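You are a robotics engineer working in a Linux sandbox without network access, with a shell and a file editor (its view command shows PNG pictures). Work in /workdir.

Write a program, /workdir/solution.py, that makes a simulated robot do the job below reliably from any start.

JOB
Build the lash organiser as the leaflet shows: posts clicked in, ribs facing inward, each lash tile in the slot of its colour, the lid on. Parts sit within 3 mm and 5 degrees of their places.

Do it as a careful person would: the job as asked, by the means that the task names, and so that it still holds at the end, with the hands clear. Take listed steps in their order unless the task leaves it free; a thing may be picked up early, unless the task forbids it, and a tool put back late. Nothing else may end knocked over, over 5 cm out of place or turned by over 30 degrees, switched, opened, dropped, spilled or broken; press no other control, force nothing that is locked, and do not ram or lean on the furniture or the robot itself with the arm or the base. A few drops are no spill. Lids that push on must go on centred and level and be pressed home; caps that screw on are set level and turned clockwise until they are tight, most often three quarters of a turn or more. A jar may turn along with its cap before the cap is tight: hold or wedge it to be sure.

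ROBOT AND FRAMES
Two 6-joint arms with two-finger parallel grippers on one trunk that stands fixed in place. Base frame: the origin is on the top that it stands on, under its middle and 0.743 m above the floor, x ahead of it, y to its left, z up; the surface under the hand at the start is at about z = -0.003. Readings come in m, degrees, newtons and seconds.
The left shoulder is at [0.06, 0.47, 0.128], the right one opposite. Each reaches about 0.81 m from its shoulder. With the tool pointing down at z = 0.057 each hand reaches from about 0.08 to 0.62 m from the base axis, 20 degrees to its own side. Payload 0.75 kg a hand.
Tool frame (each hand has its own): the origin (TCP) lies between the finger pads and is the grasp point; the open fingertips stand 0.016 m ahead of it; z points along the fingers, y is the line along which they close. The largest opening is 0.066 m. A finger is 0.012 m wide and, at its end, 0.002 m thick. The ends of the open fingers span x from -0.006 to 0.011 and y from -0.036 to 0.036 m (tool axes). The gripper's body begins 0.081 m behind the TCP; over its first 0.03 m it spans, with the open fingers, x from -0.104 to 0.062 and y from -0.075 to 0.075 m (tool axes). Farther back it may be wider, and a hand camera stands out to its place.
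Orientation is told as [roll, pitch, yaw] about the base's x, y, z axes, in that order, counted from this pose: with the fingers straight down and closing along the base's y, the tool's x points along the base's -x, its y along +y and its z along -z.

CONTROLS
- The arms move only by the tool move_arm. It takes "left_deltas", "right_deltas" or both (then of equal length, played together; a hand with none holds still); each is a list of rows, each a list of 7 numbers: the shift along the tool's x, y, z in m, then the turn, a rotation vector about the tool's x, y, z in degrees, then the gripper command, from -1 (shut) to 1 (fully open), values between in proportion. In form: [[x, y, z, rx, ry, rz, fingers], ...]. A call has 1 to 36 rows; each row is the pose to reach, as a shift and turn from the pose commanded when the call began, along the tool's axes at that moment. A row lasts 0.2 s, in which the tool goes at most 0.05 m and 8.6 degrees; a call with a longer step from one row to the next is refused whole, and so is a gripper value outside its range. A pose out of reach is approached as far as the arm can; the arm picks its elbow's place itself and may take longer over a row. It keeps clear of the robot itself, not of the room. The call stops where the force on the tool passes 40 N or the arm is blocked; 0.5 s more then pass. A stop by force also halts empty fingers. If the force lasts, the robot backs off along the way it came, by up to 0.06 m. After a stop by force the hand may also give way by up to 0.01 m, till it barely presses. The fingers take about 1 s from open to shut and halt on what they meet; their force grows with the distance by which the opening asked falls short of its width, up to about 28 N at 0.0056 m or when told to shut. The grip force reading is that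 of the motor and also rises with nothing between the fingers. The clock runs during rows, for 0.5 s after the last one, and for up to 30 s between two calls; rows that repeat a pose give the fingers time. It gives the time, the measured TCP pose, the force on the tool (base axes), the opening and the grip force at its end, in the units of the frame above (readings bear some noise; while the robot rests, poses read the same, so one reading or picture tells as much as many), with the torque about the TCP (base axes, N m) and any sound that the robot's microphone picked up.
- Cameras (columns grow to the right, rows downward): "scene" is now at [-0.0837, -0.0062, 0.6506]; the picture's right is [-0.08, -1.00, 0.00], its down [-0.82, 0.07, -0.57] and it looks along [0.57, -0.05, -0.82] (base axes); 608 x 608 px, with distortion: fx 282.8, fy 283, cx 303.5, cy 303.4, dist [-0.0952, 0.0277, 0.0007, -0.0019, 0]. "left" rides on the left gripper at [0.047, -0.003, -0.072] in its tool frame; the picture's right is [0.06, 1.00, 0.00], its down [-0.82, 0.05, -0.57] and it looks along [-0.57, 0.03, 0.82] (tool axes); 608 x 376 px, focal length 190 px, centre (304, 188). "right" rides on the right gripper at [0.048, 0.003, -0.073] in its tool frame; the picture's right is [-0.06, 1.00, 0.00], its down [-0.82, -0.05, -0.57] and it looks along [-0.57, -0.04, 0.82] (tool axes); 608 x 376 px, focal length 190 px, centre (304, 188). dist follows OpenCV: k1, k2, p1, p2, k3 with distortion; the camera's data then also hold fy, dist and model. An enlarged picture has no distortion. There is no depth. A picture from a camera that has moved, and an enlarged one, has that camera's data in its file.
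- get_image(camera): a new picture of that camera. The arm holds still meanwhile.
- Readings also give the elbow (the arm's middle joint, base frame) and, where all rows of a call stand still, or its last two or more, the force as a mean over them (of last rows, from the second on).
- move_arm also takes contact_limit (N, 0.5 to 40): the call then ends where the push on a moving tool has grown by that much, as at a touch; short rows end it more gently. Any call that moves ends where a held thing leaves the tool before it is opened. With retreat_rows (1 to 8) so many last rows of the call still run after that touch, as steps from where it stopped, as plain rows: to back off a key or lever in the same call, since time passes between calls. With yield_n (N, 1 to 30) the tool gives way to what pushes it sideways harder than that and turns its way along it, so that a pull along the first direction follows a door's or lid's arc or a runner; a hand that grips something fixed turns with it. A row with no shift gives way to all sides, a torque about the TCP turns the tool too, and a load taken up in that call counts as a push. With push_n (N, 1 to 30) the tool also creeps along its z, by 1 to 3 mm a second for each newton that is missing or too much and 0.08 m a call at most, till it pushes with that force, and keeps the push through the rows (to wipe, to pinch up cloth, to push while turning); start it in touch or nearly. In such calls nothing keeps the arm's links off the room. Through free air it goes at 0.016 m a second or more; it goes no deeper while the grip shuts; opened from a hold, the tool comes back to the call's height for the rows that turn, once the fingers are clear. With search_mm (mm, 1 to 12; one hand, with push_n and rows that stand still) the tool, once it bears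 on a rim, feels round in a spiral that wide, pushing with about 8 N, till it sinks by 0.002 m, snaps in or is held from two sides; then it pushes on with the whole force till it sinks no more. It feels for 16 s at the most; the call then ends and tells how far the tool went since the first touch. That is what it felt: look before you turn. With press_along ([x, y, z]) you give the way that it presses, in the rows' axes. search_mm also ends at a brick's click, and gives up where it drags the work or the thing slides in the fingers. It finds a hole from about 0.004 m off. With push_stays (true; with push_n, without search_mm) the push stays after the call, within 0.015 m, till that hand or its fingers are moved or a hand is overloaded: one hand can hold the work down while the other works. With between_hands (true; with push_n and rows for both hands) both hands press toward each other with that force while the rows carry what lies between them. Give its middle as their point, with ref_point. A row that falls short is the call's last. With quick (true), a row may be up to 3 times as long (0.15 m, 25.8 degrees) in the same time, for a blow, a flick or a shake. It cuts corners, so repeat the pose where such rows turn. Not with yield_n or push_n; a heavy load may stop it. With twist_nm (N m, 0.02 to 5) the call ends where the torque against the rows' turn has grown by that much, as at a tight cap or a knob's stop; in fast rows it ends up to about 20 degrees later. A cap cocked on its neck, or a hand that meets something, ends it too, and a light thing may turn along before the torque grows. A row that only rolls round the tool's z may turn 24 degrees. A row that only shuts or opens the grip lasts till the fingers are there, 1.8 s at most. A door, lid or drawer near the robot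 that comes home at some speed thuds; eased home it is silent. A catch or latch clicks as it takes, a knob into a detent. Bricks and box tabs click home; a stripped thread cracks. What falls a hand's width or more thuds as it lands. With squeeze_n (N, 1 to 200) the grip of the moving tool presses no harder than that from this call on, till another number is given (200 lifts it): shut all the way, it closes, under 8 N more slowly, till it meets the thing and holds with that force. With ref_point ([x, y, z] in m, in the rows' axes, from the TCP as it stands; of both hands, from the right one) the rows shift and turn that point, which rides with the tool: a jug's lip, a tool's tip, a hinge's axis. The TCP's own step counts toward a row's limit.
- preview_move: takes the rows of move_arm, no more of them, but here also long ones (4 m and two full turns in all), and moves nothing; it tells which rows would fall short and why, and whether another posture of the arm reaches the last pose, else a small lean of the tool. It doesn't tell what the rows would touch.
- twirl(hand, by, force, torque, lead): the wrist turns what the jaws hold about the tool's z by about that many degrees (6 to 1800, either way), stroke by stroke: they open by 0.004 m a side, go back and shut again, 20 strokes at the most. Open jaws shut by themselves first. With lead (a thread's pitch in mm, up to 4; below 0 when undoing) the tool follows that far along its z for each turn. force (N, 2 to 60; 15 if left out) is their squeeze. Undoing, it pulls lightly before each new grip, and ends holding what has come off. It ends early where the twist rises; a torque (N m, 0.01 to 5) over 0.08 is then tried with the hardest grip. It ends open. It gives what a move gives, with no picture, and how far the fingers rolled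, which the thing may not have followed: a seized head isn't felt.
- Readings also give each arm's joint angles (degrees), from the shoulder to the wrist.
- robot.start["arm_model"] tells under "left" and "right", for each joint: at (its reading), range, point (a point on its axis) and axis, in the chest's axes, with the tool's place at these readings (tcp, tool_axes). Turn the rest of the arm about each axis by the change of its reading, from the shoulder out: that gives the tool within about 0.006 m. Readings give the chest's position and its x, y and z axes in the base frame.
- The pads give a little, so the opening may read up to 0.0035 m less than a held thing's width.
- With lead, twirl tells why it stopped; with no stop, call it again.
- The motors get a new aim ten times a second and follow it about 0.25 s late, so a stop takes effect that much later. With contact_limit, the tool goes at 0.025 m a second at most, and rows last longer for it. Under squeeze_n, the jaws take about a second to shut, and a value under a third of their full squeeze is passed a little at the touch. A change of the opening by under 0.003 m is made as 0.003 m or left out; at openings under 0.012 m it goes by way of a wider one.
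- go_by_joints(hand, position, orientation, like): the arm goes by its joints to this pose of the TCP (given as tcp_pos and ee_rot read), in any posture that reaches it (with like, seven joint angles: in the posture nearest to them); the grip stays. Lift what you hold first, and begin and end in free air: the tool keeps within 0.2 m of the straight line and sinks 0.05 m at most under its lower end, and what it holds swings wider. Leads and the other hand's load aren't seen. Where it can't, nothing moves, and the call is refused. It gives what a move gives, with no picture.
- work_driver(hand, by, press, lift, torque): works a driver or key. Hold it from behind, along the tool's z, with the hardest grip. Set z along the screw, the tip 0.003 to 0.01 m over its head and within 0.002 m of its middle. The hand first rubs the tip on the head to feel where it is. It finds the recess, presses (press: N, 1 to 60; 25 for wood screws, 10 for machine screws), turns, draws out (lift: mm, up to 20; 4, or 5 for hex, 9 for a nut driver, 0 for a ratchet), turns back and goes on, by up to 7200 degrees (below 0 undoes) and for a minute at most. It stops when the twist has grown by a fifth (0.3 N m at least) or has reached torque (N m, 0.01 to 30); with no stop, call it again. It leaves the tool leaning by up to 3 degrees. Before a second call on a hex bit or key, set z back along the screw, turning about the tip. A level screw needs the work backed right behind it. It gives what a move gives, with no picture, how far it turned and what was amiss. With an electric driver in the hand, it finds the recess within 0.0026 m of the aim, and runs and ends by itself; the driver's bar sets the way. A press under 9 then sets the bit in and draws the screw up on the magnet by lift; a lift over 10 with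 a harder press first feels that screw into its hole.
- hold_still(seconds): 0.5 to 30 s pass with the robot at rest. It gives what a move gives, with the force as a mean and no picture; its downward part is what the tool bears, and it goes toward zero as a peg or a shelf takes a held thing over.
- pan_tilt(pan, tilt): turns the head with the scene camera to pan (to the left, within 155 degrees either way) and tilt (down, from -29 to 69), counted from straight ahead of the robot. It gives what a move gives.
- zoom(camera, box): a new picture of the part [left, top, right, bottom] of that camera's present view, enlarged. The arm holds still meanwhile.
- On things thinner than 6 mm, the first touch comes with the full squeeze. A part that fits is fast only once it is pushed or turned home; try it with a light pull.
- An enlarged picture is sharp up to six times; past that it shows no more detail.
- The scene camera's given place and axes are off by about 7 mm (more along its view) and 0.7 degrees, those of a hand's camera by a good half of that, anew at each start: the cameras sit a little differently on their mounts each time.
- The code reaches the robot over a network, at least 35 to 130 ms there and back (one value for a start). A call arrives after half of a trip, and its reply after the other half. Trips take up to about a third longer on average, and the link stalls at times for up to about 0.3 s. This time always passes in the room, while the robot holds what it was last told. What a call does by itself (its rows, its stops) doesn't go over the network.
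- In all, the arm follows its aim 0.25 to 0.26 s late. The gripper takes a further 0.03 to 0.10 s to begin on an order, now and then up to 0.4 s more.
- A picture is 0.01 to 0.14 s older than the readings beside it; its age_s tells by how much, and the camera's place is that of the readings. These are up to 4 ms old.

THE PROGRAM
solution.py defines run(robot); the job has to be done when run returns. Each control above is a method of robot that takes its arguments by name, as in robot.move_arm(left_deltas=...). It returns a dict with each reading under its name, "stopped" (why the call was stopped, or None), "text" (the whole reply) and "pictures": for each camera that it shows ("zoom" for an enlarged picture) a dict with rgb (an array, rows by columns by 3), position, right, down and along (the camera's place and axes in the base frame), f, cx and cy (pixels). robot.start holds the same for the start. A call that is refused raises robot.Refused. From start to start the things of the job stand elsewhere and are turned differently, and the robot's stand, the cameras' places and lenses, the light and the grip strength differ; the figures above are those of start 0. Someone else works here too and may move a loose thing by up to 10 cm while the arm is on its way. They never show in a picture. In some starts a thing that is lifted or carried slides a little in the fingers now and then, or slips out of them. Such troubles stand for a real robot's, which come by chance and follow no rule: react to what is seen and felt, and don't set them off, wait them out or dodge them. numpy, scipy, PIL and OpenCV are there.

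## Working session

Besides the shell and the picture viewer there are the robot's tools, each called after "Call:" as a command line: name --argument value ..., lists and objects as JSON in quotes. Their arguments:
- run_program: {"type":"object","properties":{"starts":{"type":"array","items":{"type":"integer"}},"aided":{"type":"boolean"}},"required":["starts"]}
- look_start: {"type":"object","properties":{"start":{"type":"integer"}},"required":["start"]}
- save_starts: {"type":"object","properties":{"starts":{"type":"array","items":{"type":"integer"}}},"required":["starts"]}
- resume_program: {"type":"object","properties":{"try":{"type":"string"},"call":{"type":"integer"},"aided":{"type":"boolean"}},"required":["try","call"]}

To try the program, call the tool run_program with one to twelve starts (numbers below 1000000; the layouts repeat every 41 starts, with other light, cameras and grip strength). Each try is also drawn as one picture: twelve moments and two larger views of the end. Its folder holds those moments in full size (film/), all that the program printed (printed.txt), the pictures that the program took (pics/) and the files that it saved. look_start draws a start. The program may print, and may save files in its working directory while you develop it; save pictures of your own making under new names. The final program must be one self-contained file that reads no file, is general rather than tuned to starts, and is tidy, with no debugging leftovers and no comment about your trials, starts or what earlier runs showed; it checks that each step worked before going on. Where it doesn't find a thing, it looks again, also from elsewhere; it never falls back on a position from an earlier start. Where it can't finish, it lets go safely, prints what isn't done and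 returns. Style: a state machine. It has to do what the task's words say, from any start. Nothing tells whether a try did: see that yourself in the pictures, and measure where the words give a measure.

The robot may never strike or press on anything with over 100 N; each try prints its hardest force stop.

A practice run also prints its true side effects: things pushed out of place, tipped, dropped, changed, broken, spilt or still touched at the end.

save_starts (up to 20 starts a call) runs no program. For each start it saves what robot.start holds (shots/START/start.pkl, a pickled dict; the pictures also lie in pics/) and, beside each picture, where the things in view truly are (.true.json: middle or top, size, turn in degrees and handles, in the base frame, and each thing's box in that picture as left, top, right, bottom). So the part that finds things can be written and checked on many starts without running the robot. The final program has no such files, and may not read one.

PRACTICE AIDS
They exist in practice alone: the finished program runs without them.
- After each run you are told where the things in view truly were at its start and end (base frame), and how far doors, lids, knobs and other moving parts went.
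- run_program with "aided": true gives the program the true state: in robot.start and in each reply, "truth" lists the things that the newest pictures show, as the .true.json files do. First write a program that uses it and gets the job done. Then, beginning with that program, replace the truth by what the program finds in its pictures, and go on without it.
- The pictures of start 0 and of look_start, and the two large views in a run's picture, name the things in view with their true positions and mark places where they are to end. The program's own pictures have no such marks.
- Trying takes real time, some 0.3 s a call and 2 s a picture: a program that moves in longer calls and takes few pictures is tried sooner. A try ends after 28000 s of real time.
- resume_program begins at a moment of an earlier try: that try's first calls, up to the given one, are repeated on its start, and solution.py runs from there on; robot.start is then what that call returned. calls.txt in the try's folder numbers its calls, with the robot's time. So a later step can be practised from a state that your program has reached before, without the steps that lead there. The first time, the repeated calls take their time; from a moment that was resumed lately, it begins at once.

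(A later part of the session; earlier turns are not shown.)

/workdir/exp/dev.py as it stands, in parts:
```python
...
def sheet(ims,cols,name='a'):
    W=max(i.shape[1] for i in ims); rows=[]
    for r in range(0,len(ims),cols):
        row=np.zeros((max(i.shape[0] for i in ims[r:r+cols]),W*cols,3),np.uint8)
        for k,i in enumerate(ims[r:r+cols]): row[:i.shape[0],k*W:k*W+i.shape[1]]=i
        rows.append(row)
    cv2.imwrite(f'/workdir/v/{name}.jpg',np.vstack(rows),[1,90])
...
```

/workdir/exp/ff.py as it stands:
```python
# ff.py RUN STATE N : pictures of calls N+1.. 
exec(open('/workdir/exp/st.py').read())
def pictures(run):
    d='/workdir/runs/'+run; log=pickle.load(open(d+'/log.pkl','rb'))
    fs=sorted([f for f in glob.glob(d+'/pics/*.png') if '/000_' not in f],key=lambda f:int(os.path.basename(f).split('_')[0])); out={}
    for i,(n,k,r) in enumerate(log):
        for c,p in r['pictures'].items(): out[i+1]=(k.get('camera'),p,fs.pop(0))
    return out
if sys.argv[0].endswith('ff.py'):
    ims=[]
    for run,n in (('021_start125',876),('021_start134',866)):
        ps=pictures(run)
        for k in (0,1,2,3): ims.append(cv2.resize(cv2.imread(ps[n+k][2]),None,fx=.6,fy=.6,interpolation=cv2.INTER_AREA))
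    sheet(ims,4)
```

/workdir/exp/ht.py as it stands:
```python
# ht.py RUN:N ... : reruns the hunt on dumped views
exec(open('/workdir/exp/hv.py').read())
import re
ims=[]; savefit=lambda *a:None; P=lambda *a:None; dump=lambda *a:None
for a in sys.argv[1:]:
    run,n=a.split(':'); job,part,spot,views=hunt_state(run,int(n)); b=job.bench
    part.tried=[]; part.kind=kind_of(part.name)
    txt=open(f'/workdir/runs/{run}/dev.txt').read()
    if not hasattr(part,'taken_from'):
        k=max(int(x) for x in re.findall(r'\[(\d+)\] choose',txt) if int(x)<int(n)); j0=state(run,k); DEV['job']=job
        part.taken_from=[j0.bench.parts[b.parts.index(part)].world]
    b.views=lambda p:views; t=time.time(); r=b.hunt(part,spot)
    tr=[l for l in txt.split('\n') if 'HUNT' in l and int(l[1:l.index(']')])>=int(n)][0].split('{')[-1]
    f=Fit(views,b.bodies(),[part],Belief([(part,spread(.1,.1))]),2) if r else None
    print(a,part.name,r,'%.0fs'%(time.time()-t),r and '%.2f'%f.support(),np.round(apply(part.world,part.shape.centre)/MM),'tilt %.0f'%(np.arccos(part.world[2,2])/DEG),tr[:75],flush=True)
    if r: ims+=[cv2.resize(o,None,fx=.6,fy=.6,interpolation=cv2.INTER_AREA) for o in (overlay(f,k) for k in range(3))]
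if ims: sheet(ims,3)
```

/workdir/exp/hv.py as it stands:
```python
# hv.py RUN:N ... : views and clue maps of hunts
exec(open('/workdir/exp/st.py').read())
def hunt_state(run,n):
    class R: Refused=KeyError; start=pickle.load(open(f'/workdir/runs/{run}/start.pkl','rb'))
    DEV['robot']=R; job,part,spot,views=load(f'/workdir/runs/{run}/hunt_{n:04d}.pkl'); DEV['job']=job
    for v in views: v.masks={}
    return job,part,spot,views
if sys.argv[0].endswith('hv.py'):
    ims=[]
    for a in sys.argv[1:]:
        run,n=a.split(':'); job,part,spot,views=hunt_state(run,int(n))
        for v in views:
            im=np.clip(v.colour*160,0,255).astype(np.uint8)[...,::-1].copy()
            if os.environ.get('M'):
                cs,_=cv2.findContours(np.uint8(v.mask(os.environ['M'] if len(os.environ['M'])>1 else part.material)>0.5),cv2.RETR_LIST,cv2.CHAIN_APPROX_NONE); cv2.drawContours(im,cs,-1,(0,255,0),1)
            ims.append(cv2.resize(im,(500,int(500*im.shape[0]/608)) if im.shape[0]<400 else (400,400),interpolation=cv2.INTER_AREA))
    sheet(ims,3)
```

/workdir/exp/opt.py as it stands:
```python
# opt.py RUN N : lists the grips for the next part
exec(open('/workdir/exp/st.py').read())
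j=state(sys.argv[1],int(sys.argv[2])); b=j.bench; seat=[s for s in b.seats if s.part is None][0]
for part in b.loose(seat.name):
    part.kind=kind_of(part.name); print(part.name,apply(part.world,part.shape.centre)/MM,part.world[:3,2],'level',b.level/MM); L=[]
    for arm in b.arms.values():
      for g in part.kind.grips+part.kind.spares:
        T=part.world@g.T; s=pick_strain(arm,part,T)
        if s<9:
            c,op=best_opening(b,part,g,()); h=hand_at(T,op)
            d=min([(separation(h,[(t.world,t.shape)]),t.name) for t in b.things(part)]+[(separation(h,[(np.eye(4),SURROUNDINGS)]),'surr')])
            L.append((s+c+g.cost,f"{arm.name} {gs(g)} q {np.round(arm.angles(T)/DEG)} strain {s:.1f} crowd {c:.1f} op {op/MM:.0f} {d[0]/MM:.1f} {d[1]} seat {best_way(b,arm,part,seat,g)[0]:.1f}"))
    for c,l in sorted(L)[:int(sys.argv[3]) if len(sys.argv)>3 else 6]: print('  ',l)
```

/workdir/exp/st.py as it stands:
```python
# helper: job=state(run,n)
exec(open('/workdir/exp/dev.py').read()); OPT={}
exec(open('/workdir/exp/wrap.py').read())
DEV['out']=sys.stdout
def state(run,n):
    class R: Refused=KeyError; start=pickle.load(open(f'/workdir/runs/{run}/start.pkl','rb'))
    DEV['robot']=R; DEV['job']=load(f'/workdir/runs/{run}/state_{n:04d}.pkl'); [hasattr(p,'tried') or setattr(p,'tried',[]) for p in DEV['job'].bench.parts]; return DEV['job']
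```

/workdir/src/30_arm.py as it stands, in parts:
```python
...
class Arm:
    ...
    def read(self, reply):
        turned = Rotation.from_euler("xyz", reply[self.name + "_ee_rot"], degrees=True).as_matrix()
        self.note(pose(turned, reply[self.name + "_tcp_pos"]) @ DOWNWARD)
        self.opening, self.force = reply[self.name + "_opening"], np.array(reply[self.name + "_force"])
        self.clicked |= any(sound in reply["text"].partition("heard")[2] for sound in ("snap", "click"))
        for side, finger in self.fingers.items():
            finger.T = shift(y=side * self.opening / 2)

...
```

Call:
run_program --starts '[125,134,126,127,128,135,136,137,138,139,140,141]' --aided true

```text
start 125: the program ran to its end; ended at 1845 s after 1097 calls; force stops 0; side effects: none; picture: runs/023_start125/film.png
truly, at the start (base frame, m): organiser foot middle [0.307, 0.017, 0.006], turned -98.0 degrees; ribbed side panel middle [0.339, -0.309, 0.02], turned -88.0 degrees; end panel middle [0.255, -0.369, 0.02], turned -88.0 degrees; ribbed side panel middle [0.295, -0.31, 0.02], turned -88.0 degrees; end panel middle [0.251, -0.254, 0.02], turned -88.0 degrees; white lash tile middle [0.377, 0.314, 0.031], turned 3.0 degrees; yellow lash tile middle [0.38, 0.242, 0.031], turned 3.0 degrees; orange lash tile middle [0.374, 0.386, 0.031], turned 3.0 degrees; red lash tile middle [0.381, 0.218, 0.031], turned 3.0 degrees; pink lash tile middle [0.376, 0.338, 0.031], turned 3.0 degrees; purple lash tile middle [0.373, 0.41, 0.031], turned 3.0 degrees; blue lash tile middle [0.379, 0.266, 0.031], turned 3.0 degrees; teal lash tile middle [0.375, 0.362, 0.031], turned 3.0 degrees; green lash tile middle [0.378, 0.29, 0.031], turned 3.0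 degrees; organiser lid middle [0.429, -0.305, 0.017], turned -88.0 degrees; corner post middle [0.217, 0.368, 0.008], turned -20.0 degrees
truly, at the end (base frame, m): organiser foot middle [0.262, -0.02, 0.006], turned -153.0 degrees; ribbed side panel middle [0.286, -0.067, 0.03], turned 27.0 degrees; end panel middle [0.356, 0.022, 0.03], turned 117.0 degrees; ribbed side panel middle [0.243, 0.019, 0.03], turned -153.0 degrees; end panel middle [0.174, -0.071, 0.03], turned -63.0 degrees; white lash tile middle [0.336, 0.012, 0.041], turned 117.0 degrees; yellow lash tile middle [0.318, 0.003, 0.041], turned -63.0 degrees; orange lash tile middle [0.301, -0.006, 0.041], turned -63.0 degrees; red lash tile middle [0.282, -0.014, 0.041], turned 117.0 degrees; pink lash tile middle [0.265, -0.024, 0.041], turned 117.0 degrees; purple lash tile middle [0.247, -0.032, 0.041], turned -63.0 degrees; blue lash tile middle [0.229, -0.041, 0.041], turned -63.0 degrees; teal lash tile middle [0.211, -0.05, 0.041], turned 117.0 degrees; green lash tile middle [0.193, -0.059, 0.041], turned -63.0 degrees; organiser lid middle [0.264, -0.024, 0.086], turned 27.0 degrees; corner post middle [0.333, 0.067, 0.044], turned 117.0 degrees
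pick: the post is not where it was
carry: the side panel has slipped out
carry: the side panel has slipped out
carry: the end panel has slipped out
carry: the white tile has slipped out
carry: the pink tile has slipped out
carry: the teal tile has slipped out
The organiser is built.
seated 18 calls 1097 real 2923

start 134: the program ran to its end; ended at 2160 s after 1199 calls; force stops 0; side effects: none; picture: runs/023_start134/film.png
truly, at the start (base frame, m): organiser foot middle [0.347, -0.038, 0.004], turned -74.0 degrees; ribbed side panel middle [0.352, -0.331, 0.018], turned -89.0 degrees; end panel middle [0.266, -0.39, 0.018], turned -89.0 degrees; ribbed side panel middle [0.308, -0.332, 0.018], turned -89.0 degrees; end panel middle [0.264, -0.274, 0.018], turned -89.0 degrees; white lash tile middle [0.38, 0.255, 0.029], turned 4.0 degrees; yellow lash tile middle [0.385, 0.183, 0.029], turned 4.0 degrees; orange lash tile middle [0.375, 0.327, 0.029], turned 4.0 degrees; red lash tile middle [0.387, 0.159, 0.029], turned 4.0 degrees; pink lash tile middle [0.378, 0.279, 0.029], turned 4.0 degrees; purple lash tile middle [0.373, 0.351, 0.029], turned 4.0 degrees; blue lash tile middle [0.384, 0.207, 0.029], turned 4.0 degrees; teal lash tile middle [0.377, 0.303, 0.029], turned 4.0 degrees; green lash tile middle [0.382, 0.231, 0.029], turned 4.0 degrees; organiser lid middle [0.441, -0.33, 0.015], turned -89.0 degrees; corner post middle [0.182, 0.38, 0.0], turned 15.0 degrees
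truly, at the end (base frame, m): organiser foot middle [0.254, -0.044, 0.004], turned -146.0 degrees; ribbed side panel middle [0.283, -0.088, 0.028], turned 34.0 degrees; end panel middle [0.342, 0.008, 0.028], turned 123.0 degrees; ribbed side panel middle [0.23, -0.008, 0.028], turned -146.0 degrees; end panel middle [0.172, -0.104, 0.028], turned 124.0 degrees; white lash tile middle [0.323, -0.002, 0.039], turned -56.0 degrees; yellow lash tile middle [0.306, -0.013, 0.039], turned 124.0 degrees; orange lash tile middle [0.289, -0.024, 0.039], turned -56.0 degrees; red lash tile middle [0.273, -0.036, 0.039], turned 124.0 degrees; pink lash tile middle [0.256, -0.047, 0.039], turned 124.0 degrees; purple lash tile middle [0.239, -0.058, 0.039], turned -56.0 degrees; blue lash tile middle [0.222, -0.069, 0.039], turned -56.0 degrees; teal lash tile middle [0.206, -0.08, 0.039], turned 123.0 degrees; green lash tile middle [0.189, -0.091, 0.039], turned 124.0 degrees; organiser lid middle [0.257, -0.047, 0.084], turned 33.0 degrees; corner post middle [0.314, 0.05, 0.042], turned -147.0 degrees
carry: the side panel has slipped out
carry: the side panel has slipped out
carry: the end panel has slipped out
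carry: the white tile has slipped out
pick: the fingers did not get hold
carry: the red tile has slipped out
carry: the blue tile has slipped out
The organiser is built.
seated 18 calls 1199 real 3398

start 126: the program ran to its end; ended at 1633 s after 974 calls; force stops 0; side effects: none; picture: runs/023_start126/film.png
truly, at the start (base frame, m): organiser foot middle [0.275, -0.064, 0.011], turned -27.0 degrees; ribbed side panel middle [0.351, -0.354, 0.025], turned -87.0 degrees; end panel middle [0.268, -0.417, 0.025], turned -87.0 degrees; ribbed side panel middle [0.307, -0.356, 0.025], turned -87.0 degrees; end panel middle [0.261, -0.301, 0.025], turned -87.0 degrees; white lash tile middle [0.352, 0.245, 0.036], turned 7.0 degrees; yellow lash tile middle [0.36, 0.173, 0.036], turned 7.0 degrees; orange lash tile middle [0.343, 0.316, 0.036], turned 7.0 degrees; red lash tile middle [0.363, 0.15, 0.036], turned 7.0 degrees; pink lash tile middle [0.349, 0.269, 0.036], turned 7.0 degrees; purple lash tile middle [0.341, 0.34, 0.036], turned 7.0 degrees; blue lash tile middle [0.357, 0.197, 0.036], turned 7.0 degrees; teal lash tile middle [0.346, 0.293, 0.036], turned 7.0 degrees; green lash tile middle [0.355, 0.221, 0.036], turned 7.0 degrees; organiser lid middle [0.44, -0.348, 0.022], turned -87.0 degrees; corner post middle [0.082, 0.127, 0.007], turned -68.0 degrees
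truly, at the end (base frame, m): organiser foot middle [0.238, -0.053, 0.011], turned -7.0 degrees; ribbed side panel middle [0.232, -0.095, 0.035], turned -7.0 degrees; end panel middle [0.137, -0.036, 0.035], turned -97.0 degrees; ribbed side panel middle [0.244, 0.0, 0.035], turned 173.0 degrees; end panel middle [0.339, -0.06, 0.035], turned 83.0 degrees; white lash tile middle [0.159, -0.037, 0.046], turned -97.0 degrees; yellow lash tile middle [0.179, -0.04, 0.046], turned 83.0 degrees; orange lash tile middle [0.199, -0.042, 0.046], turned -97.0 degrees; red lash tile middle [0.219, -0.045, 0.046], turned -97.0 degrees; pink lash tile middle [0.239, -0.047, 0.046], turned -97.0 degrees; purple lash tile middle [0.258, -0.05, 0.046], turned -97.0 degrees; blue lash tile middle [0.278, -0.053, 0.046], turned 83.0 degrees; teal lash tile middle [0.297, -0.054, 0.046], turned -97.0 degrees; green lash tile middle [0.318, -0.057, 0.046], turned 83.0 degrees; organiser lid middle [0.238, -0.047, 0.091], turned 173.0 degrees; corner post middle [0.346, -0.01, 0.049], turned 83.0 degrees
carry: the side panel has slipped out
carry: the side panel has slipped out
carry: the end panel has slipped out
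carry: the white tile has slipped out
carry: the red tile has slipped out
carry: the pink tile has slipped out
The organiser is built.
seated 18 calls 974 real 2623

start 127: the program ran to its end; ended at 1648 s after 992 calls; force stops 0; side effects: none; picture: runs/023_start127/film.png
truly, at the start (base frame, m): organiser foot middle [0.374, -0.02, 0.012], turned 95.0 degrees; ribbed side panel middle [0.333, -0.35, 0.026], turned -88.0 degrees; end panel middle [0.248, -0.411, 0.026], turned -88.0 degrees; ribbed side panel middle [0.289, -0.351, 0.026], turned -88.0 degrees; end panel middle [0.245, -0.295, 0.026], turned -88.0 degrees; white lash tile middle [0.383, 0.272, 0.037], turned 2.0 degrees; yellow lash tile middle [0.385, 0.2, 0.037], turned 2.0 degrees; orange lash tile middle [0.38, 0.344, 0.037], turned 2.0 degrees; red lash tile middle [0.386, 0.176, 0.037], turned 2.0 degrees; pink lash tile middle [0.382, 0.296, 0.037], turned 2.0 degrees; purple lash tile middle [0.379, 0.368, 0.037], turned 2.0 degrees; blue lash tile middle [0.384, 0.224, 0.037], turned 2.0 degrees; teal lash tile middle [0.381, 0.32, 0.037], turned 2.0 degrees; green lash tile middle [0.383, 0.248, 0.037], turned 2.0 degrees; organiser lid middle [0.423, -0.348, 0.023], turned -88.0 degrees; corner post middle [0.223, 0.223, 0.014], turned -28.0 degrees
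truly, at the end (base frame, m): organiser foot middle [0.247, -0.03, 0.012], turned 27.0 degrees; ribbed side panel middle [0.267, -0.069, 0.036], turned 27.0 degrees; end panel middle [0.154, -0.072, 0.036], turned -64.0 degrees; ribbed side panel middle [0.224, 0.018, 0.036], turned -153.0 degrees; end panel middle [0.337, 0.02, 0.036], turned 117.0 degrees; white lash tile middle [0.174, -0.062, 0.047], turned 117.0 degrees; yellow lash tile middle [0.191, -0.052, 0.047], turned 117.0 degrees; orange lash tile middle [0.21, -0.044, 0.047], turned -63.0 degrees; red lash tile middle [0.227, -0.033, 0.047], turned 117.0 degrees; pink lash tile middle [0.246, -0.026, 0.047], turned -64.0 degrees; purple lash tile middle [0.263, -0.016, 0.047], turned -64.0 degrees; blue lash tile middle [0.281, -0.006, 0.047], turned -63.0 degrees; teal lash tile middle [0.3, 0.001, 0.047], turned -63.0 degrees; green lash tile middle [0.318, 0.01, 0.047], turned 117.0 degrees; organiser lid middle [0.244, -0.026, 0.092], turned 27.0 degrees; corner post middle [0.314, 0.065, 0.05], turned 27.0 degrees
carry: the side panel has slipped out
carry: the side panel has slipped out
carry: the end panel has slipped out
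carry: the white tile has slipped out
carry: the blue tile has slipped out
carry: the green tile has slipped out
The organiser is built.
seated 18 calls 992 real 2661

start 128: the program ran to its end; ended at 0 s after 0 calls; force stops 0; side effects: none; picture: runs/023_start128/film.png
truly, at the start (base frame, m): organiser foot middle [0.366, -0.079, 0.753], turned 17.0 degrees; ribbed side panel middle [0.358, -0.369, 0.767], turned -95.0 degrees; end panel middle [0.267, -0.418, 0.767], turned -95.0 degrees; ribbed side panel middle [0.314, -0.365, 0.767], turned -95.0 degrees; end panel middle [0.278, -0.303, 0.767], turned -95.0 degrees; white lash tile middle [0.444, 0.226, 0.778], turned -2.0 degrees; yellow lash tile middle [0.442, 0.154, 0.778], turned -2.0 degrees; orange lash tile middle [0.446, 0.298, 0.778], turned -2.0 degrees; red lash tile middle [0.442, 0.13, 0.778], turned -2.0 degrees; pink lash tile middle [0.445, 0.25, 0.778], turned -2.0 degrees; purple lash tile middle [0.447, 0.322, 0.778], turned -2.0 degrees; blue lash tile middle [0.443, 0.178, 0.778], turned -2.0 degrees; teal lash tile middle [0.446, 0.274, 0.778], turned -2.0 degrees; green lash tile middle [0.444, 0.202, 0.778], turned -2.0 degrees; organiser lid middle [0.448, -0.377, 0.764], turned -95.0 degrees; corner post middle [0.138, 0.124, 0.749], turned -74.0 degrees
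truly, at the end (base frame, m): organiser foot middle [0.366, -0.079, 0.753], turned 17.0 degrees; ribbed side panel middle [0.358, -0.369, 0.767], turned -95.0 degrees; end panel middle [0.267, -0.418, 0.767], turned -95.0 degrees; ribbed side panel middle [0.314, -0.365, 0.767], turned -95.0 degrees; end panel middle [0.278, -0.303, 0.767], turned -95.0 degrees; white lash tile middle [0.444, 0.226, 0.778], turned -2.0 degrees; yellow lash tile middle [0.442, 0.154, 0.778], turned -2.0 degrees; orange lash tile middle [0.446, 0.298, 0.778], turned -2.0 degrees; red lash tile middle [0.442, 0.13, 0.778], turned -2.0 degrees; pink lash tile middle [0.445, 0.25, 0.778], turned -2.0 degrees; purple lash tile middle [0.447, 0.322, 0.778], turned -2.0 degrees; blue lash tile middle [0.443, 0.178, 0.778], turned -2.0 degrees; teal lash tile middle [0.446, 0.274, 0.778], turned -2.0 degrees; green lash tile middle [0.444, 0.202, 0.778], turned -2.0 degrees; organiser lid middle [0.448, -0.377, 0.764], turned -95.0 degrees; corner post middle [0.138, 0.124, 0.749], turned -74.0 degrees
The parts are not on the robot's table.
Not put in: post, post, post, post, side panel, side panel, end panel, end panel, white tile, yellow tile, orange tile, red tile, pink tile, purple tile, blue tile, teal tile, green tile, lid
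seated 0 calls 0 real 0

start 135: the program ran to its end; ended at 1756 s after 1026 calls; force stops 0; side effects: none; picture: runs/023_start135/film.png
truly, at the start (base frame, m): organiser foot middle [0.336, -0.035, 0.005], turned -99.0 degrees; ribbed side panel middle [0.348, -0.356, 0.019], turned -91.0 degrees; end panel middle [0.261, -0.412, 0.019], turned -91.0 degrees; ribbed side panel middle [0.304, -0.355, 0.019], turned -91.0 degrees; end panel middle [0.262, -0.296, 0.019], turned -91.0 degrees; white lash tile middle [0.396, 0.257, 0.03], turned 2.0 degrees; yellow lash tile middle [0.398, 0.185, 0.03], turned 2.0 degrees; orange lash tile middle [0.394, 0.328, 0.03], turned 2.0 degrees; red lash tile middle [0.399, 0.161, 0.03], turned 2.0 degrees; pink lash tile middle [0.395, 0.28, 0.03], turned 2.0 degrees; purple lash tile middle [0.393, 0.352, 0.03], turned 2.0 degrees; blue lash tile middle [0.398, 0.209, 0.03], turned 2.0 degrees; teal lash tile middle [0.395, 0.304, 0.03], turned 2.0 degrees; green lash tile middle [0.397, 0.233, 0.03], turned 2.0 degrees; organiser lid middle [0.438, -0.357, 0.016], turned -91.0 degrees; corner post middle [0.279, 0.149, 0.007], turned -12.0 degrees
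truly, at the end (base frame, m): organiser foot middle [0.251, -0.051, 0.005], turned -146.0 degrees; ribbed side panel middle [0.28, -0.095, 0.029], turned 34.0 degrees; end panel middle [0.169, -0.112, 0.029], turned -56.0 degrees; ribbed side panel middle [0.227, -0.015, 0.029], turned -146.0 degrees; end panel middle [0.338, 0.001, 0.029], turned -56.0 degrees; white lash tile middle [0.32, -0.01, 0.04], turned 124.0 degrees; yellow lash tile middle [0.303, -0.021, 0.04], turned -56.0 degrees; orange lash tile middle [0.286, -0.032, 0.04], turned -56.0 degrees; red lash tile middle [0.27, -0.044, 0.04], turned -56.0 degrees; pink lash tile middle [0.254, -0.055, 0.04], turned -56.0 degrees; purple lash tile middle [0.238, -0.067, 0.04], turned -56.0 degrees; blue lash tile middle [0.22, -0.078, 0.04], turned 124.0 degrees; teal lash tile middle [0.204, -0.09, 0.04], turned -56.0 degrees; green lash tile middle [0.187, -0.101, 0.04], turned -56.0 degrees; organiser lid middle [0.253, -0.056, 0.085], turned 34.0 degrees; corner post middle [0.31, 0.043, 0.043], turned 124.0 degrees
pick: the post is not where it was
carry: the side panel has slipped out
carry: the side panel has slipped out
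carry: the end panel has slipped out
carry: the white tile has slipped out
carry: the yellow tile has slipped out
carry: the red tile has slipped out
The organiser is built.
seated 18 calls 1026 real 2761

start 136: the program ran to its end; ended at 843 s after 477 calls; force stops 0; side effects: none; picture: runs/023_start136/film.png
truly, at the start (base frame, m): organiser foot middle [0.319, -0.106, 0.01], turned 24.0 degrees; ribbed side panel middle [0.326, -0.394, 0.024], turned -95.0 degrees; end panel middle [0.235, -0.444, 0.024], turned -95.0 degrees; ribbed side panel middle [0.282, -0.39, 0.024], turned -95.0 degrees; end panel middle [0.246, -0.329, 0.024], turned -95.0 degrees; white lash tile middle [0.443, 0.179, 0.035], turned -5.0 degrees; yellow lash tile middle [0.436, 0.108, 0.035], turned -5.0 degrees; orange lash tile middle [0.449, 0.251, 0.035], turned -5.0 degrees; red lash tile middle [0.434, 0.084, 0.035], turned -5.0 degrees; pink lash tile middle [0.445, 0.203, 0.035], turned -5.0 degrees; purple lash tile middle [0.451, 0.275, 0.035], turned -5.0 degrees; blue lash tile middle [0.438, 0.132, 0.035], turned -5.0 degrees; teal lash tile middle [0.447, 0.227, 0.035], turned -5.0 degrees; green lash tile middle [0.44, 0.155, 0.035], turned -5.0 degrees; organiser lid middle [0.416, -0.402, 0.021], turned -95.0 degrees; corner post middle [0.294, 0.243, 0.012], turned 14.0 degrees
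truly, at the end (base frame, m): organiser foot middle [0.294, -0.091, 0.01], turned 16.0 degrees; ribbed side panel middle [0.28, -0.041, 0.034], turned -163.0 degrees; end panel middle [0.186, -0.459, 0.005], turned -95.0 degrees; ribbed side panel middle [0.307, -0.132, 0.034], turned 16.0 degrees; end panel middle [0.391, -0.058, 0.034], turned 107.0 degrees; white lash tile middle [0.443, 0.179, 0.035], turned -5.0 degrees; yellow lash tile middle [0.436, 0.108, 0.035], turned -5.0 degrees; orange lash tile middle [0.449, 0.251, 0.035], turned -5.0 degrees; red lash tile middle [0.434, 0.084, 0.035], turned -5.0 degrees; pink lash tile middle [0.445, 0.203, 0.035], turned -5.0 degrees; purple lash tile middle [0.451, 0.275, 0.035], turned -5.0 degrees; blue lash tile middle [0.438, 0.132, 0.035], turned -5.0 degrees; teal lash tile middle [0.447, 0.227, 0.035], turned -5.0 degrees; green lash tile middle [0.44, 0.155, 0.035], turned -5.0 degrees; organiser lid middle [0.416, -0.402, 0.021], turned -95.0 degrees; corner post middle [0.405, -0.106, 0.048], turned 106.0 degrees
carry: the left arm was stopped on its way
carry: the side panel has slipped out
carry: the side panel has slipped out
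carry: the end panel has slipped out
choose: there is no way to take the end panel
choose: there is no way to take the end panel
choose: there is no way to take the end panel
choose: there is no way to take the end panel
choose: there is no way to take the end panel
choose: there is no way to take the end panel
choose: there is no way to take the end panel
Not put in: end panel, white tile, yellow tile, orange tile, red tile, pink tile, purple tile, blue tile, teal tile, green tile, lid
seated 7 calls 477 real 1238

start 137: the program ran to its end; ended at 1082 s after 510 calls; force stops 0; side effects: none; picture: runs/023_start137/film.png
truly, at the start (base frame, m): organiser foot middle [0.295, 0.008, 0.005], turned 14.0 degrees; ribbed side panel middle [0.308, -0.297, 0.019], turned -88.0 degrees; end panel middle [0.224, -0.358, 0.019], turned -88.0 degrees; ribbed side panel middle [0.264, -0.299, 0.019], turned -88.0 degrees; end panel middle [0.219, -0.243, 0.019], turned -88.0 degrees; white lash tile middle [0.345, 0.304, 0.03], turned 3.0 degrees; yellow lash tile middle [0.349, 0.232, 0.03], turned 3.0 degrees; orange lash tile middle [0.341, 0.376, 0.03], turned 3.0 degrees; red lash tile middle [0.35, 0.208, 0.03], turned 3.0 degrees; pink lash tile middle [0.344, 0.328, 0.03], turned 3.0 degrees; purple lash tile middle [0.34, 0.4, 0.03], turned 3.0 degrees; blue lash tile middle [0.348, 0.256, 0.03], turned 3.0 degrees; teal lash tile middle [0.343, 0.352, 0.03], turned 3.0 degrees; green lash tile middle [0.346, 0.28, 0.03], turned 3.0 degrees; organiser lid middle [0.398, -0.293, 0.016], turned -88.0 degrees; corner post middle [0.004, 0.21, 0.001], turned -111.0 degrees
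truly, at the end (base frame, m): organiser foot middle [0.299, -0.002, 0.005], turned 9.0 degrees; ribbed side panel middle [0.305, -0.045, 0.029], turned 9.0 degrees; end panel middle [0.328, -0.364, 0.008], turned -88.0 degrees; ribbed side panel middle [0.29, 0.051, 0.029], turned -171.0 degrees; end panel middle [0.398, 0.019, 0.029], turned 99.0 degrees; white lash tile middle [0.345, 0.304, 0.03], turned 3.0 degrees; yellow lash tile middle [0.349, 0.232, 0.03], turned 3.0 degrees; orange lash tile middle [0.341, 0.376, 0.03], turned 3.0 degrees; red lash tile middle [0.35, 0.208, 0.03], turned 3.0 degrees; pink lash tile middle [0.344, 0.328, 0.03], turned 3.0 degrees; purple lash tile middle [0.34, 0.4, 0.03], turned 3.0 degrees; blue lash tile middle [0.348, 0.256, 0.03], turned 3.0 degrees; teal lash tile middle [0.343, 0.352, 0.03], turned 3.0 degrees; green lash tile middle [0.346, 0.28, 0.03], turned 3.0 degrees; organiser lid middle [0.079, -0.216, 0.01], turned 91.0 degrees; corner post middle [0.189, 0.036, 0.043], turned -171.0 degrees
carry: the side panel has slipped out
carry: the side panel has slipped out
carry: the end panel has slipped out
choose: there is no way to take the end panel
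choose: there is no way to take the end panel
choose: there is no way to take the end panel
choose: there is no way to take the end panel
choose: there is no way to take the end panel
choose: there is no way to take the end panel
Not put in: end panel, white tile, yellow tile, orange tile, red tile, pink tile, purple tile, blue tile, teal tile, green tile, lid
seated 7 calls 510 real 1743

start 138: the program ran to its end; ended at 1670 s after 989 calls; force stops 0; side effects: none; picture: runs/023_start138/film.png
truly, at the start (base frame, m): organiser foot middle [0.295, -0.04, 0.008], turned 156.0 degrees; ribbed side panel middle [0.33, -0.325, 0.022], turned -86.0 degrees; end panel middle [0.248, -0.389, 0.022], turned -86.0 degrees; ribbed side panel middle [0.286, -0.329, 0.022], turned -86.0 degrees; end panel middle [0.24, -0.274, 0.022], turned -86.0 degrees; white lash tile middle [0.351, 0.248, 0.033], turned 5.0 degrees; yellow lash tile middle [0.357, 0.176, 0.033], turned 5.0 degrees; orange lash tile middle [0.345, 0.319, 0.033], turned 5.0 degrees; red lash tile middle [0.358, 0.152, 0.033], turned 5.0 degrees; pink lash tile middle [0.349, 0.271, 0.033], turned 5.0 degrees; purple lash tile middle [0.343, 0.343, 0.033], turned 5.0 degrees; blue lash tile middle [0.355, 0.2, 0.033], turned 5.0 degrees; teal lash tile middle [0.347, 0.295, 0.033], turned 5.0 degrees; green lash tile middle [0.353, 0.224, 0.033], turned 5.0 degrees; organiser lid middle [0.419, -0.319, 0.019], turned -86.0 degrees; corner post middle [0.189, 0.191, 0.01], turned 30.0 degrees
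truly, at the end (base frame, m): organiser foot middle [0.256, -0.019, 0.008], turned 171.0 degrees; ribbed side panel middle [0.248, -0.072, 0.032], turned -9.0 degrees; end panel middle [0.154, -0.006, 0.032], turned -100.0 degrees; ribbed side panel middle [0.263, 0.024, 0.032], turned 171.0 degrees; end panel middle [0.355, -0.041, 0.032], turned 81.0 degrees; white lash tile middle [0.334, -0.036, 0.043], turned -99.0 degrees; yellow lash tile middle [0.314, -0.034, 0.043], turned 81.0 degrees; orange lash tile middle [0.294, -0.03, 0.043], turned 81.0 degrees; red lash tile middle [0.275, -0.028, 0.043], turned -99.0 degrees; pink lash tile middle [0.255, -0.024, 0.043], turned 81.0 degrees; purple lash tile middle [0.236, -0.021, 0.043], turned -99.0 degrees; blue lash tile middle [0.216, -0.018, 0.043], turned 81.0 degrees; teal lash tile middle [0.196, -0.015, 0.043], turned -99.0 degrees; green lash tile middle [0.177, -0.011, 0.043], turned 81.0 degrees; organiser lid middle [0.254, -0.024, 0.088], turned 171.0 degrees; corner post middle [0.364, 0.009, 0.046], turned 171.0 degrees
carry: the side panel has slipped out
carry: the side panel has slipped out
carry: the end panel has slipped out
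carry: the white tile has slipped out
carry: the orange tile has slipped out
carry: the red tile has slipped out
The organiser is built.
seated 18 calls 989 real 2664

start 139: the program ran to its end; ended at 972 s after 527 calls; force stops 0; side effects: none; picture: runs/023_start139/film.png
truly, at the start (base frame, m): organiser foot middle [0.274, 0.0, 0.013], turned -104.0 degrees; ribbed side panel middle [0.31, -0.292, 0.027], turned -90.0 degrees; end panel middle [0.224, -0.35, 0.027], turned -90.0 degrees; ribbed side panel middle [0.266, -0.292, 0.027], turned -90.0 degrees; end panel middle [0.223, -0.234, 0.027], turned -90.0 degrees; white lash tile middle [0.372, 0.289, 0.038], turned 0.0 degrees; yellow lash tile middle [0.372, 0.217, 0.038], turned 0.0 degrees; orange lash tile middle [0.371, 0.361, 0.038], turned 0.0 degrees; red lash tile middle [0.373, 0.193, 0.038], turned 0.0 degrees; pink lash tile middle [0.372, 0.313, 0.038], turned 0.0 degrees; purple lash tile middle [0.371, 0.385, 0.038], turned 0.0 degrees; blue lash tile middle [0.372, 0.241, 0.038], turned 0.0 degrees; teal lash tile middle [0.371, 0.337, 0.038], turned 0.0 degrees; green lash tile middle [0.372, 0.265, 0.038], turned 0.0 degrees; organiser lid middle [0.4, -0.291, 0.024], turned -90.0 degrees; corner post middle [0.07, 0.247, 0.009], turned 118.0 degrees
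truly, at the end (base frame, m): organiser foot middle [0.229, -0.012, 0.013], turned -160.0 degrees; ribbed side panel middle [0.248, -0.061, 0.037], turned 20.0 degrees; end panel middle [0.327, 0.019, 0.037], turned 110.0 degrees; ribbed side panel middle [0.214, 0.029, 0.037], turned -160.0 degrees; end panel middle [0.135, -0.052, 0.037], turned 110.0 degrees; white lash tile middle [0.371, 0.291, 0.045], turned 0.0 degrees; yellow lash tile middle [0.372, 0.217, 0.038], turned 0.0 degrees; orange lash tile middle [0.371, 0.361, 0.038], turned 0.0 degrees; red lash tile middle [0.373, 0.193, 0.038], turned 0.0 degrees; pink lash tile middle [0.372, 0.316, 0.038], turned 0.0 degrees; purple lash tile middle [0.371, 0.385, 0.038], turned 0.0 degrees; blue lash tile middle [0.372, 0.241, 0.038], turned 0.0 degrees; teal lash tile middle [0.371, 0.337, 0.038], turned 0.0 degrees; green lash tile middle [0.372, 0.264, 0.038], turned 1.0 degrees; organiser lid middle [0.4, -0.291, 0.024], turned -90.0 degrees; corner post middle [0.344, -0.028, 0.051], turned -160.0 degrees
pick: the fingers did not get hold
carry: the side panel has slipped out
carry: the side panel has slipped out
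carry: the end panel has slipped out
carry: the white tile has slipped out
choose: there is no way to take the white tile
choose: there is no way to take the white tile
choose: there is no way to take the white tile
choose: there is no way to take the white tile
choose: there is no way to take the white tile
choose: there is no way to take the white tile
choose: there is no way to take the white tile
Not put in: white tile, yellow tile, orange tile, red tile, pink tile, purple tile, blue tile, teal tile, green tile, lid
seated 8 calls 527 real 1447

start 140: the program ran to its end; ended at 1742 s after 1037 calls; force stops 0; side effects: none; picture: runs/023_start140/film.png
truly, at the start (base frame, m): organiser foot middle [0.346, -0.068, 0.009], turned 9.0 degrees; ribbed side panel middle [0.316, -0.393, 0.023], turned -94.0 degrees; end panel middle [0.226, -0.444, 0.023], turned -94.0 degrees; ribbed side panel middle [0.272, -0.389, 0.023], turned -94.0 degrees; end panel middle [0.234, -0.328, 0.023], turned -94.0 degrees; white lash tile middle [0.431, 0.217, 0.034], turned -7.0 degrees; yellow lash tile middle [0.422, 0.146, 0.034], turned -7.0 degrees; orange lash tile middle [0.439, 0.289, 0.034], turned -7.0 degrees; red lash tile middle [0.419, 0.122, 0.034], turned -7.0 degrees; pink lash tile middle [0.434, 0.241, 0.034], turned -7.0 degrees; purple lash tile middle [0.442, 0.313, 0.034], turned -7.0 degrees; blue lash tile middle [0.425, 0.17, 0.034], turned -7.0 degrees; teal lash tile middle [0.437, 0.265, 0.034], turned -7.0 degrees; green lash tile middle [0.428, 0.194, 0.034], turned -7.0 degrees; organiser lid middle [0.405, -0.399, 0.02], turned -94.0 degrees; corner post middle [0.198, 0.165, 0.005], turned 48.0 degrees
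truly, at the end (base frame, m): organiser foot middle [0.314, -0.037, 0.009], turned 8.0 degrees; ribbed side panel middle [0.319, -0.08, 0.033], turned 8.0 degrees; end panel middle [0.212, -0.045, 0.033], turned 98.0 degrees; ribbed side panel middle [0.307, 0.016, 0.033], turned -172.0 degrees; end panel middle [0.414, -0.019, 0.033], turned -82.0 degrees; white lash tile middle [0.235, -0.044, 0.044], turned 98.0 degrees; yellow lash tile middle [0.254, -0.041, 0.044], turned 98.0 degrees; orange lash tile middle [0.274, -0.037, 0.044], turned -82.0 degrees; red lash tile middle [0.293, -0.034, 0.044], turned -82.0 degrees; pink lash tile middle [0.314, -0.033, 0.044], turned -82.0 degrees; purple lash tile middle [0.333, -0.03, 0.044], turned -82.0 degrees; blue lash tile middle [0.352, -0.027, 0.044], turned -82.0 degrees; teal lash tile middle [0.372, -0.023, 0.044], turned -83.0 degrees; green lash tile middle [0.392, -0.023, 0.044], turned -83.0 degrees; organiser lid middle [0.313, -0.033, 0.09], turned 8.0 degrees; corner post middle [0.219, -0.095, 0.047], turned -83.0 degrees
carry: the side panel has slipped out
carry: the side panel has slipped out
carry: the end panel has slipped out
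carry: the white tile has slipped out
carry: the yellow tile has slipped out
carry: the green tile has slipped out
The organiser is built.
seated 18 calls 1037 real 2800

start 141: the program ran to its end; ended at 1755 s after 1012 calls; force stops 0; side effects: none; picture: runs/023_start141/film.png
truly, at the start (base frame, m): organiser foot middle [0.344, -0.039, 0.012], turned 167.0 degrees; ribbed side panel middle [0.352, -0.343, 0.026], turned -88.0 degrees; end panel middle [0.268, -0.404, 0.026], turned -88.0 degrees; ribbed side panel middle [0.308, -0.345, 0.026], turned -88.0 degrees; end panel middle [0.264, -0.288, 0.026], turned -88.0 degrees; white lash tile middle [0.397, 0.252, 0.037], turned 2.0 degrees; yellow lash tile middle [0.399, 0.18, 0.037], turned 2.0 degrees; orange lash tile middle [0.394, 0.324, 0.037], turned 2.0 degrees; red lash tile middle [0.4, 0.156, 0.037], turned 2.0 degrees; pink lash tile middle [0.396, 0.276, 0.037], turned 2.0 degrees; purple lash tile middle [0.393, 0.348, 0.037], turned 2.0 degrees; blue lash tile middle [0.398, 0.204, 0.037], turned 2.0 degrees; teal lash tile middle [0.395, 0.3, 0.037], turned 2.0 degrees; green lash tile middle [0.398, 0.228, 0.037], turned 2.0 degrees; organiser lid middle [0.442, -0.34, 0.023], turned -88.0 degrees; corner post middle [0.222, 0.258, 0.039], turned 45.0 degrees
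truly, at the end (base frame, m): organiser foot middle [0.299, -0.028, 0.012], turned -177.0 degrees; ribbed side panel middle [0.301, -0.081, 0.036], turned 3.0 degrees; end panel middle [0.198, -0.039, 0.036], turned -86.0 degrees; ribbed side panel middle [0.296, 0.015, 0.036], turned -177.0 degrees; end panel middle [0.401, -0.027, 0.036], turned 93.0 degrees; white lash tile middle [0.378, -0.028, 0.047], turned -87.0 degrees; yellow lash tile middle [0.358, -0.029, 0.047], turned 93.0 degrees; orange lash tile middle [0.339, -0.031, 0.047], turned -87.0 degrees; red lash tile middle [0.319, -0.032, 0.047], turned -87.0 degrees; pink lash tile middle [0.299, -0.034, 0.047], turned -87.0 degrees; purple lash tile middle [0.278, -0.035, 0.047], turned 93.0 degrees; blue lash tile middle [0.259, -0.035, 0.047], turned 93.0 degrees; teal lash tile middle [0.238, -0.036, 0.047], turned -87.0 degrees; green lash tile middle [0.218, -0.037, 0.047], turned 93.0 degrees; organiser lid middle [0.299, -0.033, 0.092], turned 3.0 degrees; corner post middle [0.404, -0.078, 0.05], turned -87.0 degrees
pick: the post is not where it was
pick: the post is not where it was
carry: the side panel has slipped out
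carry: the side panel has slipped out
carry: the end panel has slipped out
carry: the white tile has slipped out
carry: the purple tile has slipped out
carry: the green tile has slipped out
The organiser is built.
seated 18 calls 1012 real 2742
```

```bash
cd /workdir && for r in 136 137 139; do ./lg 023_start$r 400 600 fit | grep -E 'HUNT|STOP|pick|set_down' | tail -4; ls runs/023_start$r/state_* | tail -1;  ls runs/023_start$r/hunt_* | tail -3| tr '\n' ' '; done; ./lg 023_start136 0 300 fit | grep -B6 -A3 STOP; ./lg 023_start134 0 1300 fit | grep -B6 -A8 'get hold';  ./lg 023_start139 0 1300 fit | grep -B6 -A8 'get hold'
```

```text
[422] pick end panel at [234.3 -446.7 1.1] axis [0. -0. 1.] right pads [16. 0. 27.] tilt -30 open 16 q [31. -9. 147. -26. 64. 142.]
[451] HUNT end panel True [0.2 -0.4] [185.0 -461.2 2.8] up [0. 0.9 0.3 ] {'([0.1, -0.4, 0.0], -95.0, 72)', '([0.3, -0.0, 0.0], 107.0, 0)'}
runs/023_start136/state_0477.pkl
runs/023_start136/hunt_0272.pkl runs/023_start136/hunt_0338.pkl runs/023_start136/hunt_0341.pkl [431] pick end panel at [213.9 -363.1 -2.4] axis [-0. -0. 1.] right pads [0. 0. 27.] tilt -20 open 16 q [49. -8. 142. -15. 62. 146.]
[465] HUNT end panel True [0.2 -0.3] [309.4 -370.2 10.7 ] up [-0. 0.7 0.6] {'([0.3, -0.3, 0.0], -87.0, 53)', '([0.3, 0.0, 0.0], 99.0, 0)'}
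[491] pick lid at [388.1 -300.1 -4.0] axis [0. -0.0 1. ] right pads [0. 0. 26.] tilt -20 open 26 q [35. 19. 105. -16. 67. 131.]
[502] set_down 
runs/023_start137/state_0491.pkl
runs/023_start137/hunt_0312.pkl runs/023_start137/hunt_0462.pkl runs/023_start137/hunt_0465.pkl [431] HUNT end panel True [0.2 -0.2] [227.9 -229.3 26.0] up [-0. 0. 1.] {'([0.2, -0.2, 0.0], -89.0, 0)', '([0.3, 0.0, 0.0], 110.0, 0)'}
[431] pick end panel at [227.8 -229.3 5.0] axis [0. 0. 1.] right pads [0. 0. 27.] tilt -10 open 16 q [59. 5. 123. -6. 61. 151.]
[472] pick white tile at [373.2 294.5 4.9] axis [-0. -0.0 1. ] left pads [0. 0. 50.] tilt -20 open 10 q [-36. -0. 126. 19. 40. -50.]
[501] HUNT white tile True [0.3 0.3 ] [398.9 306.3 22.0] up [-0.0 0.7 0.6] {'([0.3, 0.2, 0.0], 0.0, 46)'}
runs/023_start139/state_0527.pkl
runs/023_start139/hunt_0431.pkl runs/023_start139/hunt_0498.pkl runs/023_start139/hunt_0501.pkl [149] choose done 3 foot [293.5 -87.9 11.0] 15.9 t=406 cpu=16
[149] pick post at [162.7 292.4 3.6] axis [0.5 -0.8 -0.0] left pads [0. 0. 33.] tilt -52 open 30 q [-57. 22. 115. -3. 82. -0.]
[156] poise calls 1 above 6.6 [2.2 -3.2 6.0]
[157] dip [0.2 0.2 0.0] F [-2.4 4.7 3. ]
[159] grip 17.1 [-0.3 0.1 -0.1]
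[160] carry 
[161] STOPPED stopped in row 12 (left hand): the held thing left the tool; the commanded pose is now the measured one
[161] SOUND heard: thud
[161] SETBACK Setback('the left arm was stopped on its way')
[161] recover 
[661] HUNT orange tile True [0.1 0.2] [148.9 218.6 22.6] up [0. -0. 1.] {'([0.1, 0.2, 0.0], -90.0, 0)'}
[661] choose done 8 foot [249.8 -47.7 6.2] -146.7 t=2052 cpu=215
[661] pick white tile at [371.5 254.3 6.1] axis [-0.0 0.3 0.9] left pads [-8. 0. 50.] tilt 0 open 17 q [-22. 4. 121. -26. 49. -9.]
[668] poise calls 2 above 6.8 [0.2 -0.4 6.7]
[669] dip [-0.4 -0.0 1.4] F [-0.4 -0.1 2.5]
[671] grip 12.9 [-0.1 2.0 1.4]
[671] SETBACK Setback('the fingers did not get hold')
[671] recover 
[673] survey 
[679] search 
[687] HUNT white tile True [0.3 0.2] [371.2 264.1 36.1] up [-0.0 -0.3 0.9] {'([0.3, 0.2, 0.0], 4.0, 18)'}
[687] choose done 8 foot [249.7 -47.8 6.2] -146.7 t=2125 cpu=225
[687] pick white tile at [371.2 254.2 5.7 ] axis [-0. 0.3 0.9] left pads [-1.9 0. 60.8] tilt -10 open 17 q [-26. -1. 124. -16. 41. -20.]
[694] poise calls 2 above 5.8 [0.2 0.3 5.5]
[697] dip [0.8 -2.3 4.1] F [-7.8 4.4 13.1]
[103] settled post [-0.0 0.0 0.0 -0.1 0.2 0.4]
[103] choose done 1 foot [234.5 -12.1 14.8 ] -159.5 t=291 cpu=11
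[103] pick post at [59.8 271.8 7.3] axis [0.4 -0.8 0.0] left pads [0. 0. 42.] tilt -52 open 30 q [-76. 19. 118. -10. 80. -9.]
[109] poise calls 1 above 6.9 [1.0 -3. 6.9]
[110] dip [0.6 -0.4 0.3] F [0.1 2. 3.2]
[111] grip 0.0 [0.9 -0.0 0.4]
[111] SETBACK Setback('the fingers did not get hold')
[111] recover 
[113] survey 
[120] search 
[128] HUNT post True [0.0 0.2] [-3.4 288.5 7.5] up [0. -1. -0.] {'([-0.0, 0.2, 0.0], 76.0, 90)'}
[128] choose done 1 foot [234.4 -12.2 14.4 ] -159.6 t=358 cpu=18
[128] pick post at [-15.6 309.8 7.5] axis [0.5 -0.8 -0. ] left pads [0. 0. 42.] tilt -52 open 30 q [-88. 13. 129. -17. 74. -17.]
[136] poise calls 1 above 6.0 [0.3 -2.7 6.2]
[137] dip [0.5 -0.1 0.3 ] F [0.4 2.4 2.1]
```

```bash
cd /workdir/v && python3 ../exp/ht.py 023_start139:498 023_start139:501 023_start137:465 && cp a.jpg b.jpg; cat > ../exp/pic.py <<'E'
# pic.py RUN:N ... : the program's pictures at these calls
exec(open('/workdir/exp/ff.py').read())
ims=[]
for a in sys.argv[1:]:
    run,n=a.split(':'); ps=pictures(run)
    for k in n.split(','): ims.append(cv2.resize(cv2.imread(ps[int(k)][2]),None,fx=.75,fy=.75,interpolation=cv2.INTER_AREA))
sheet(ims,3)
E
python3 ../exp/pic.py 023_start136:449,450,451; python3 ../exp/opt.py 023_start136 477 8
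```

```text
023_start139:498 white tile False 3s False [369. 295. 186.] tilt 1 '([0.371, 0.291, 0.045], 0.0, 46)'}
023_start139:501 white tile True 1s 0.66 [384. 290.  32.] tilt 49 '([0.371, 0.291, 0.045], 0.0, 46)'}
023_start137:465 end panel True 2s 0.91 [ 309. -370.   11.] tilt 52 '([0.32, -0.364, 0.012], -87.0, 53)', '([0.398, 0.019, 0.029], 99.0, 0)'}
end panel [ 185.26 -461.78    3.1 ] [ 0.95 -0.09  0.3 ] level -5.020727376905118
```

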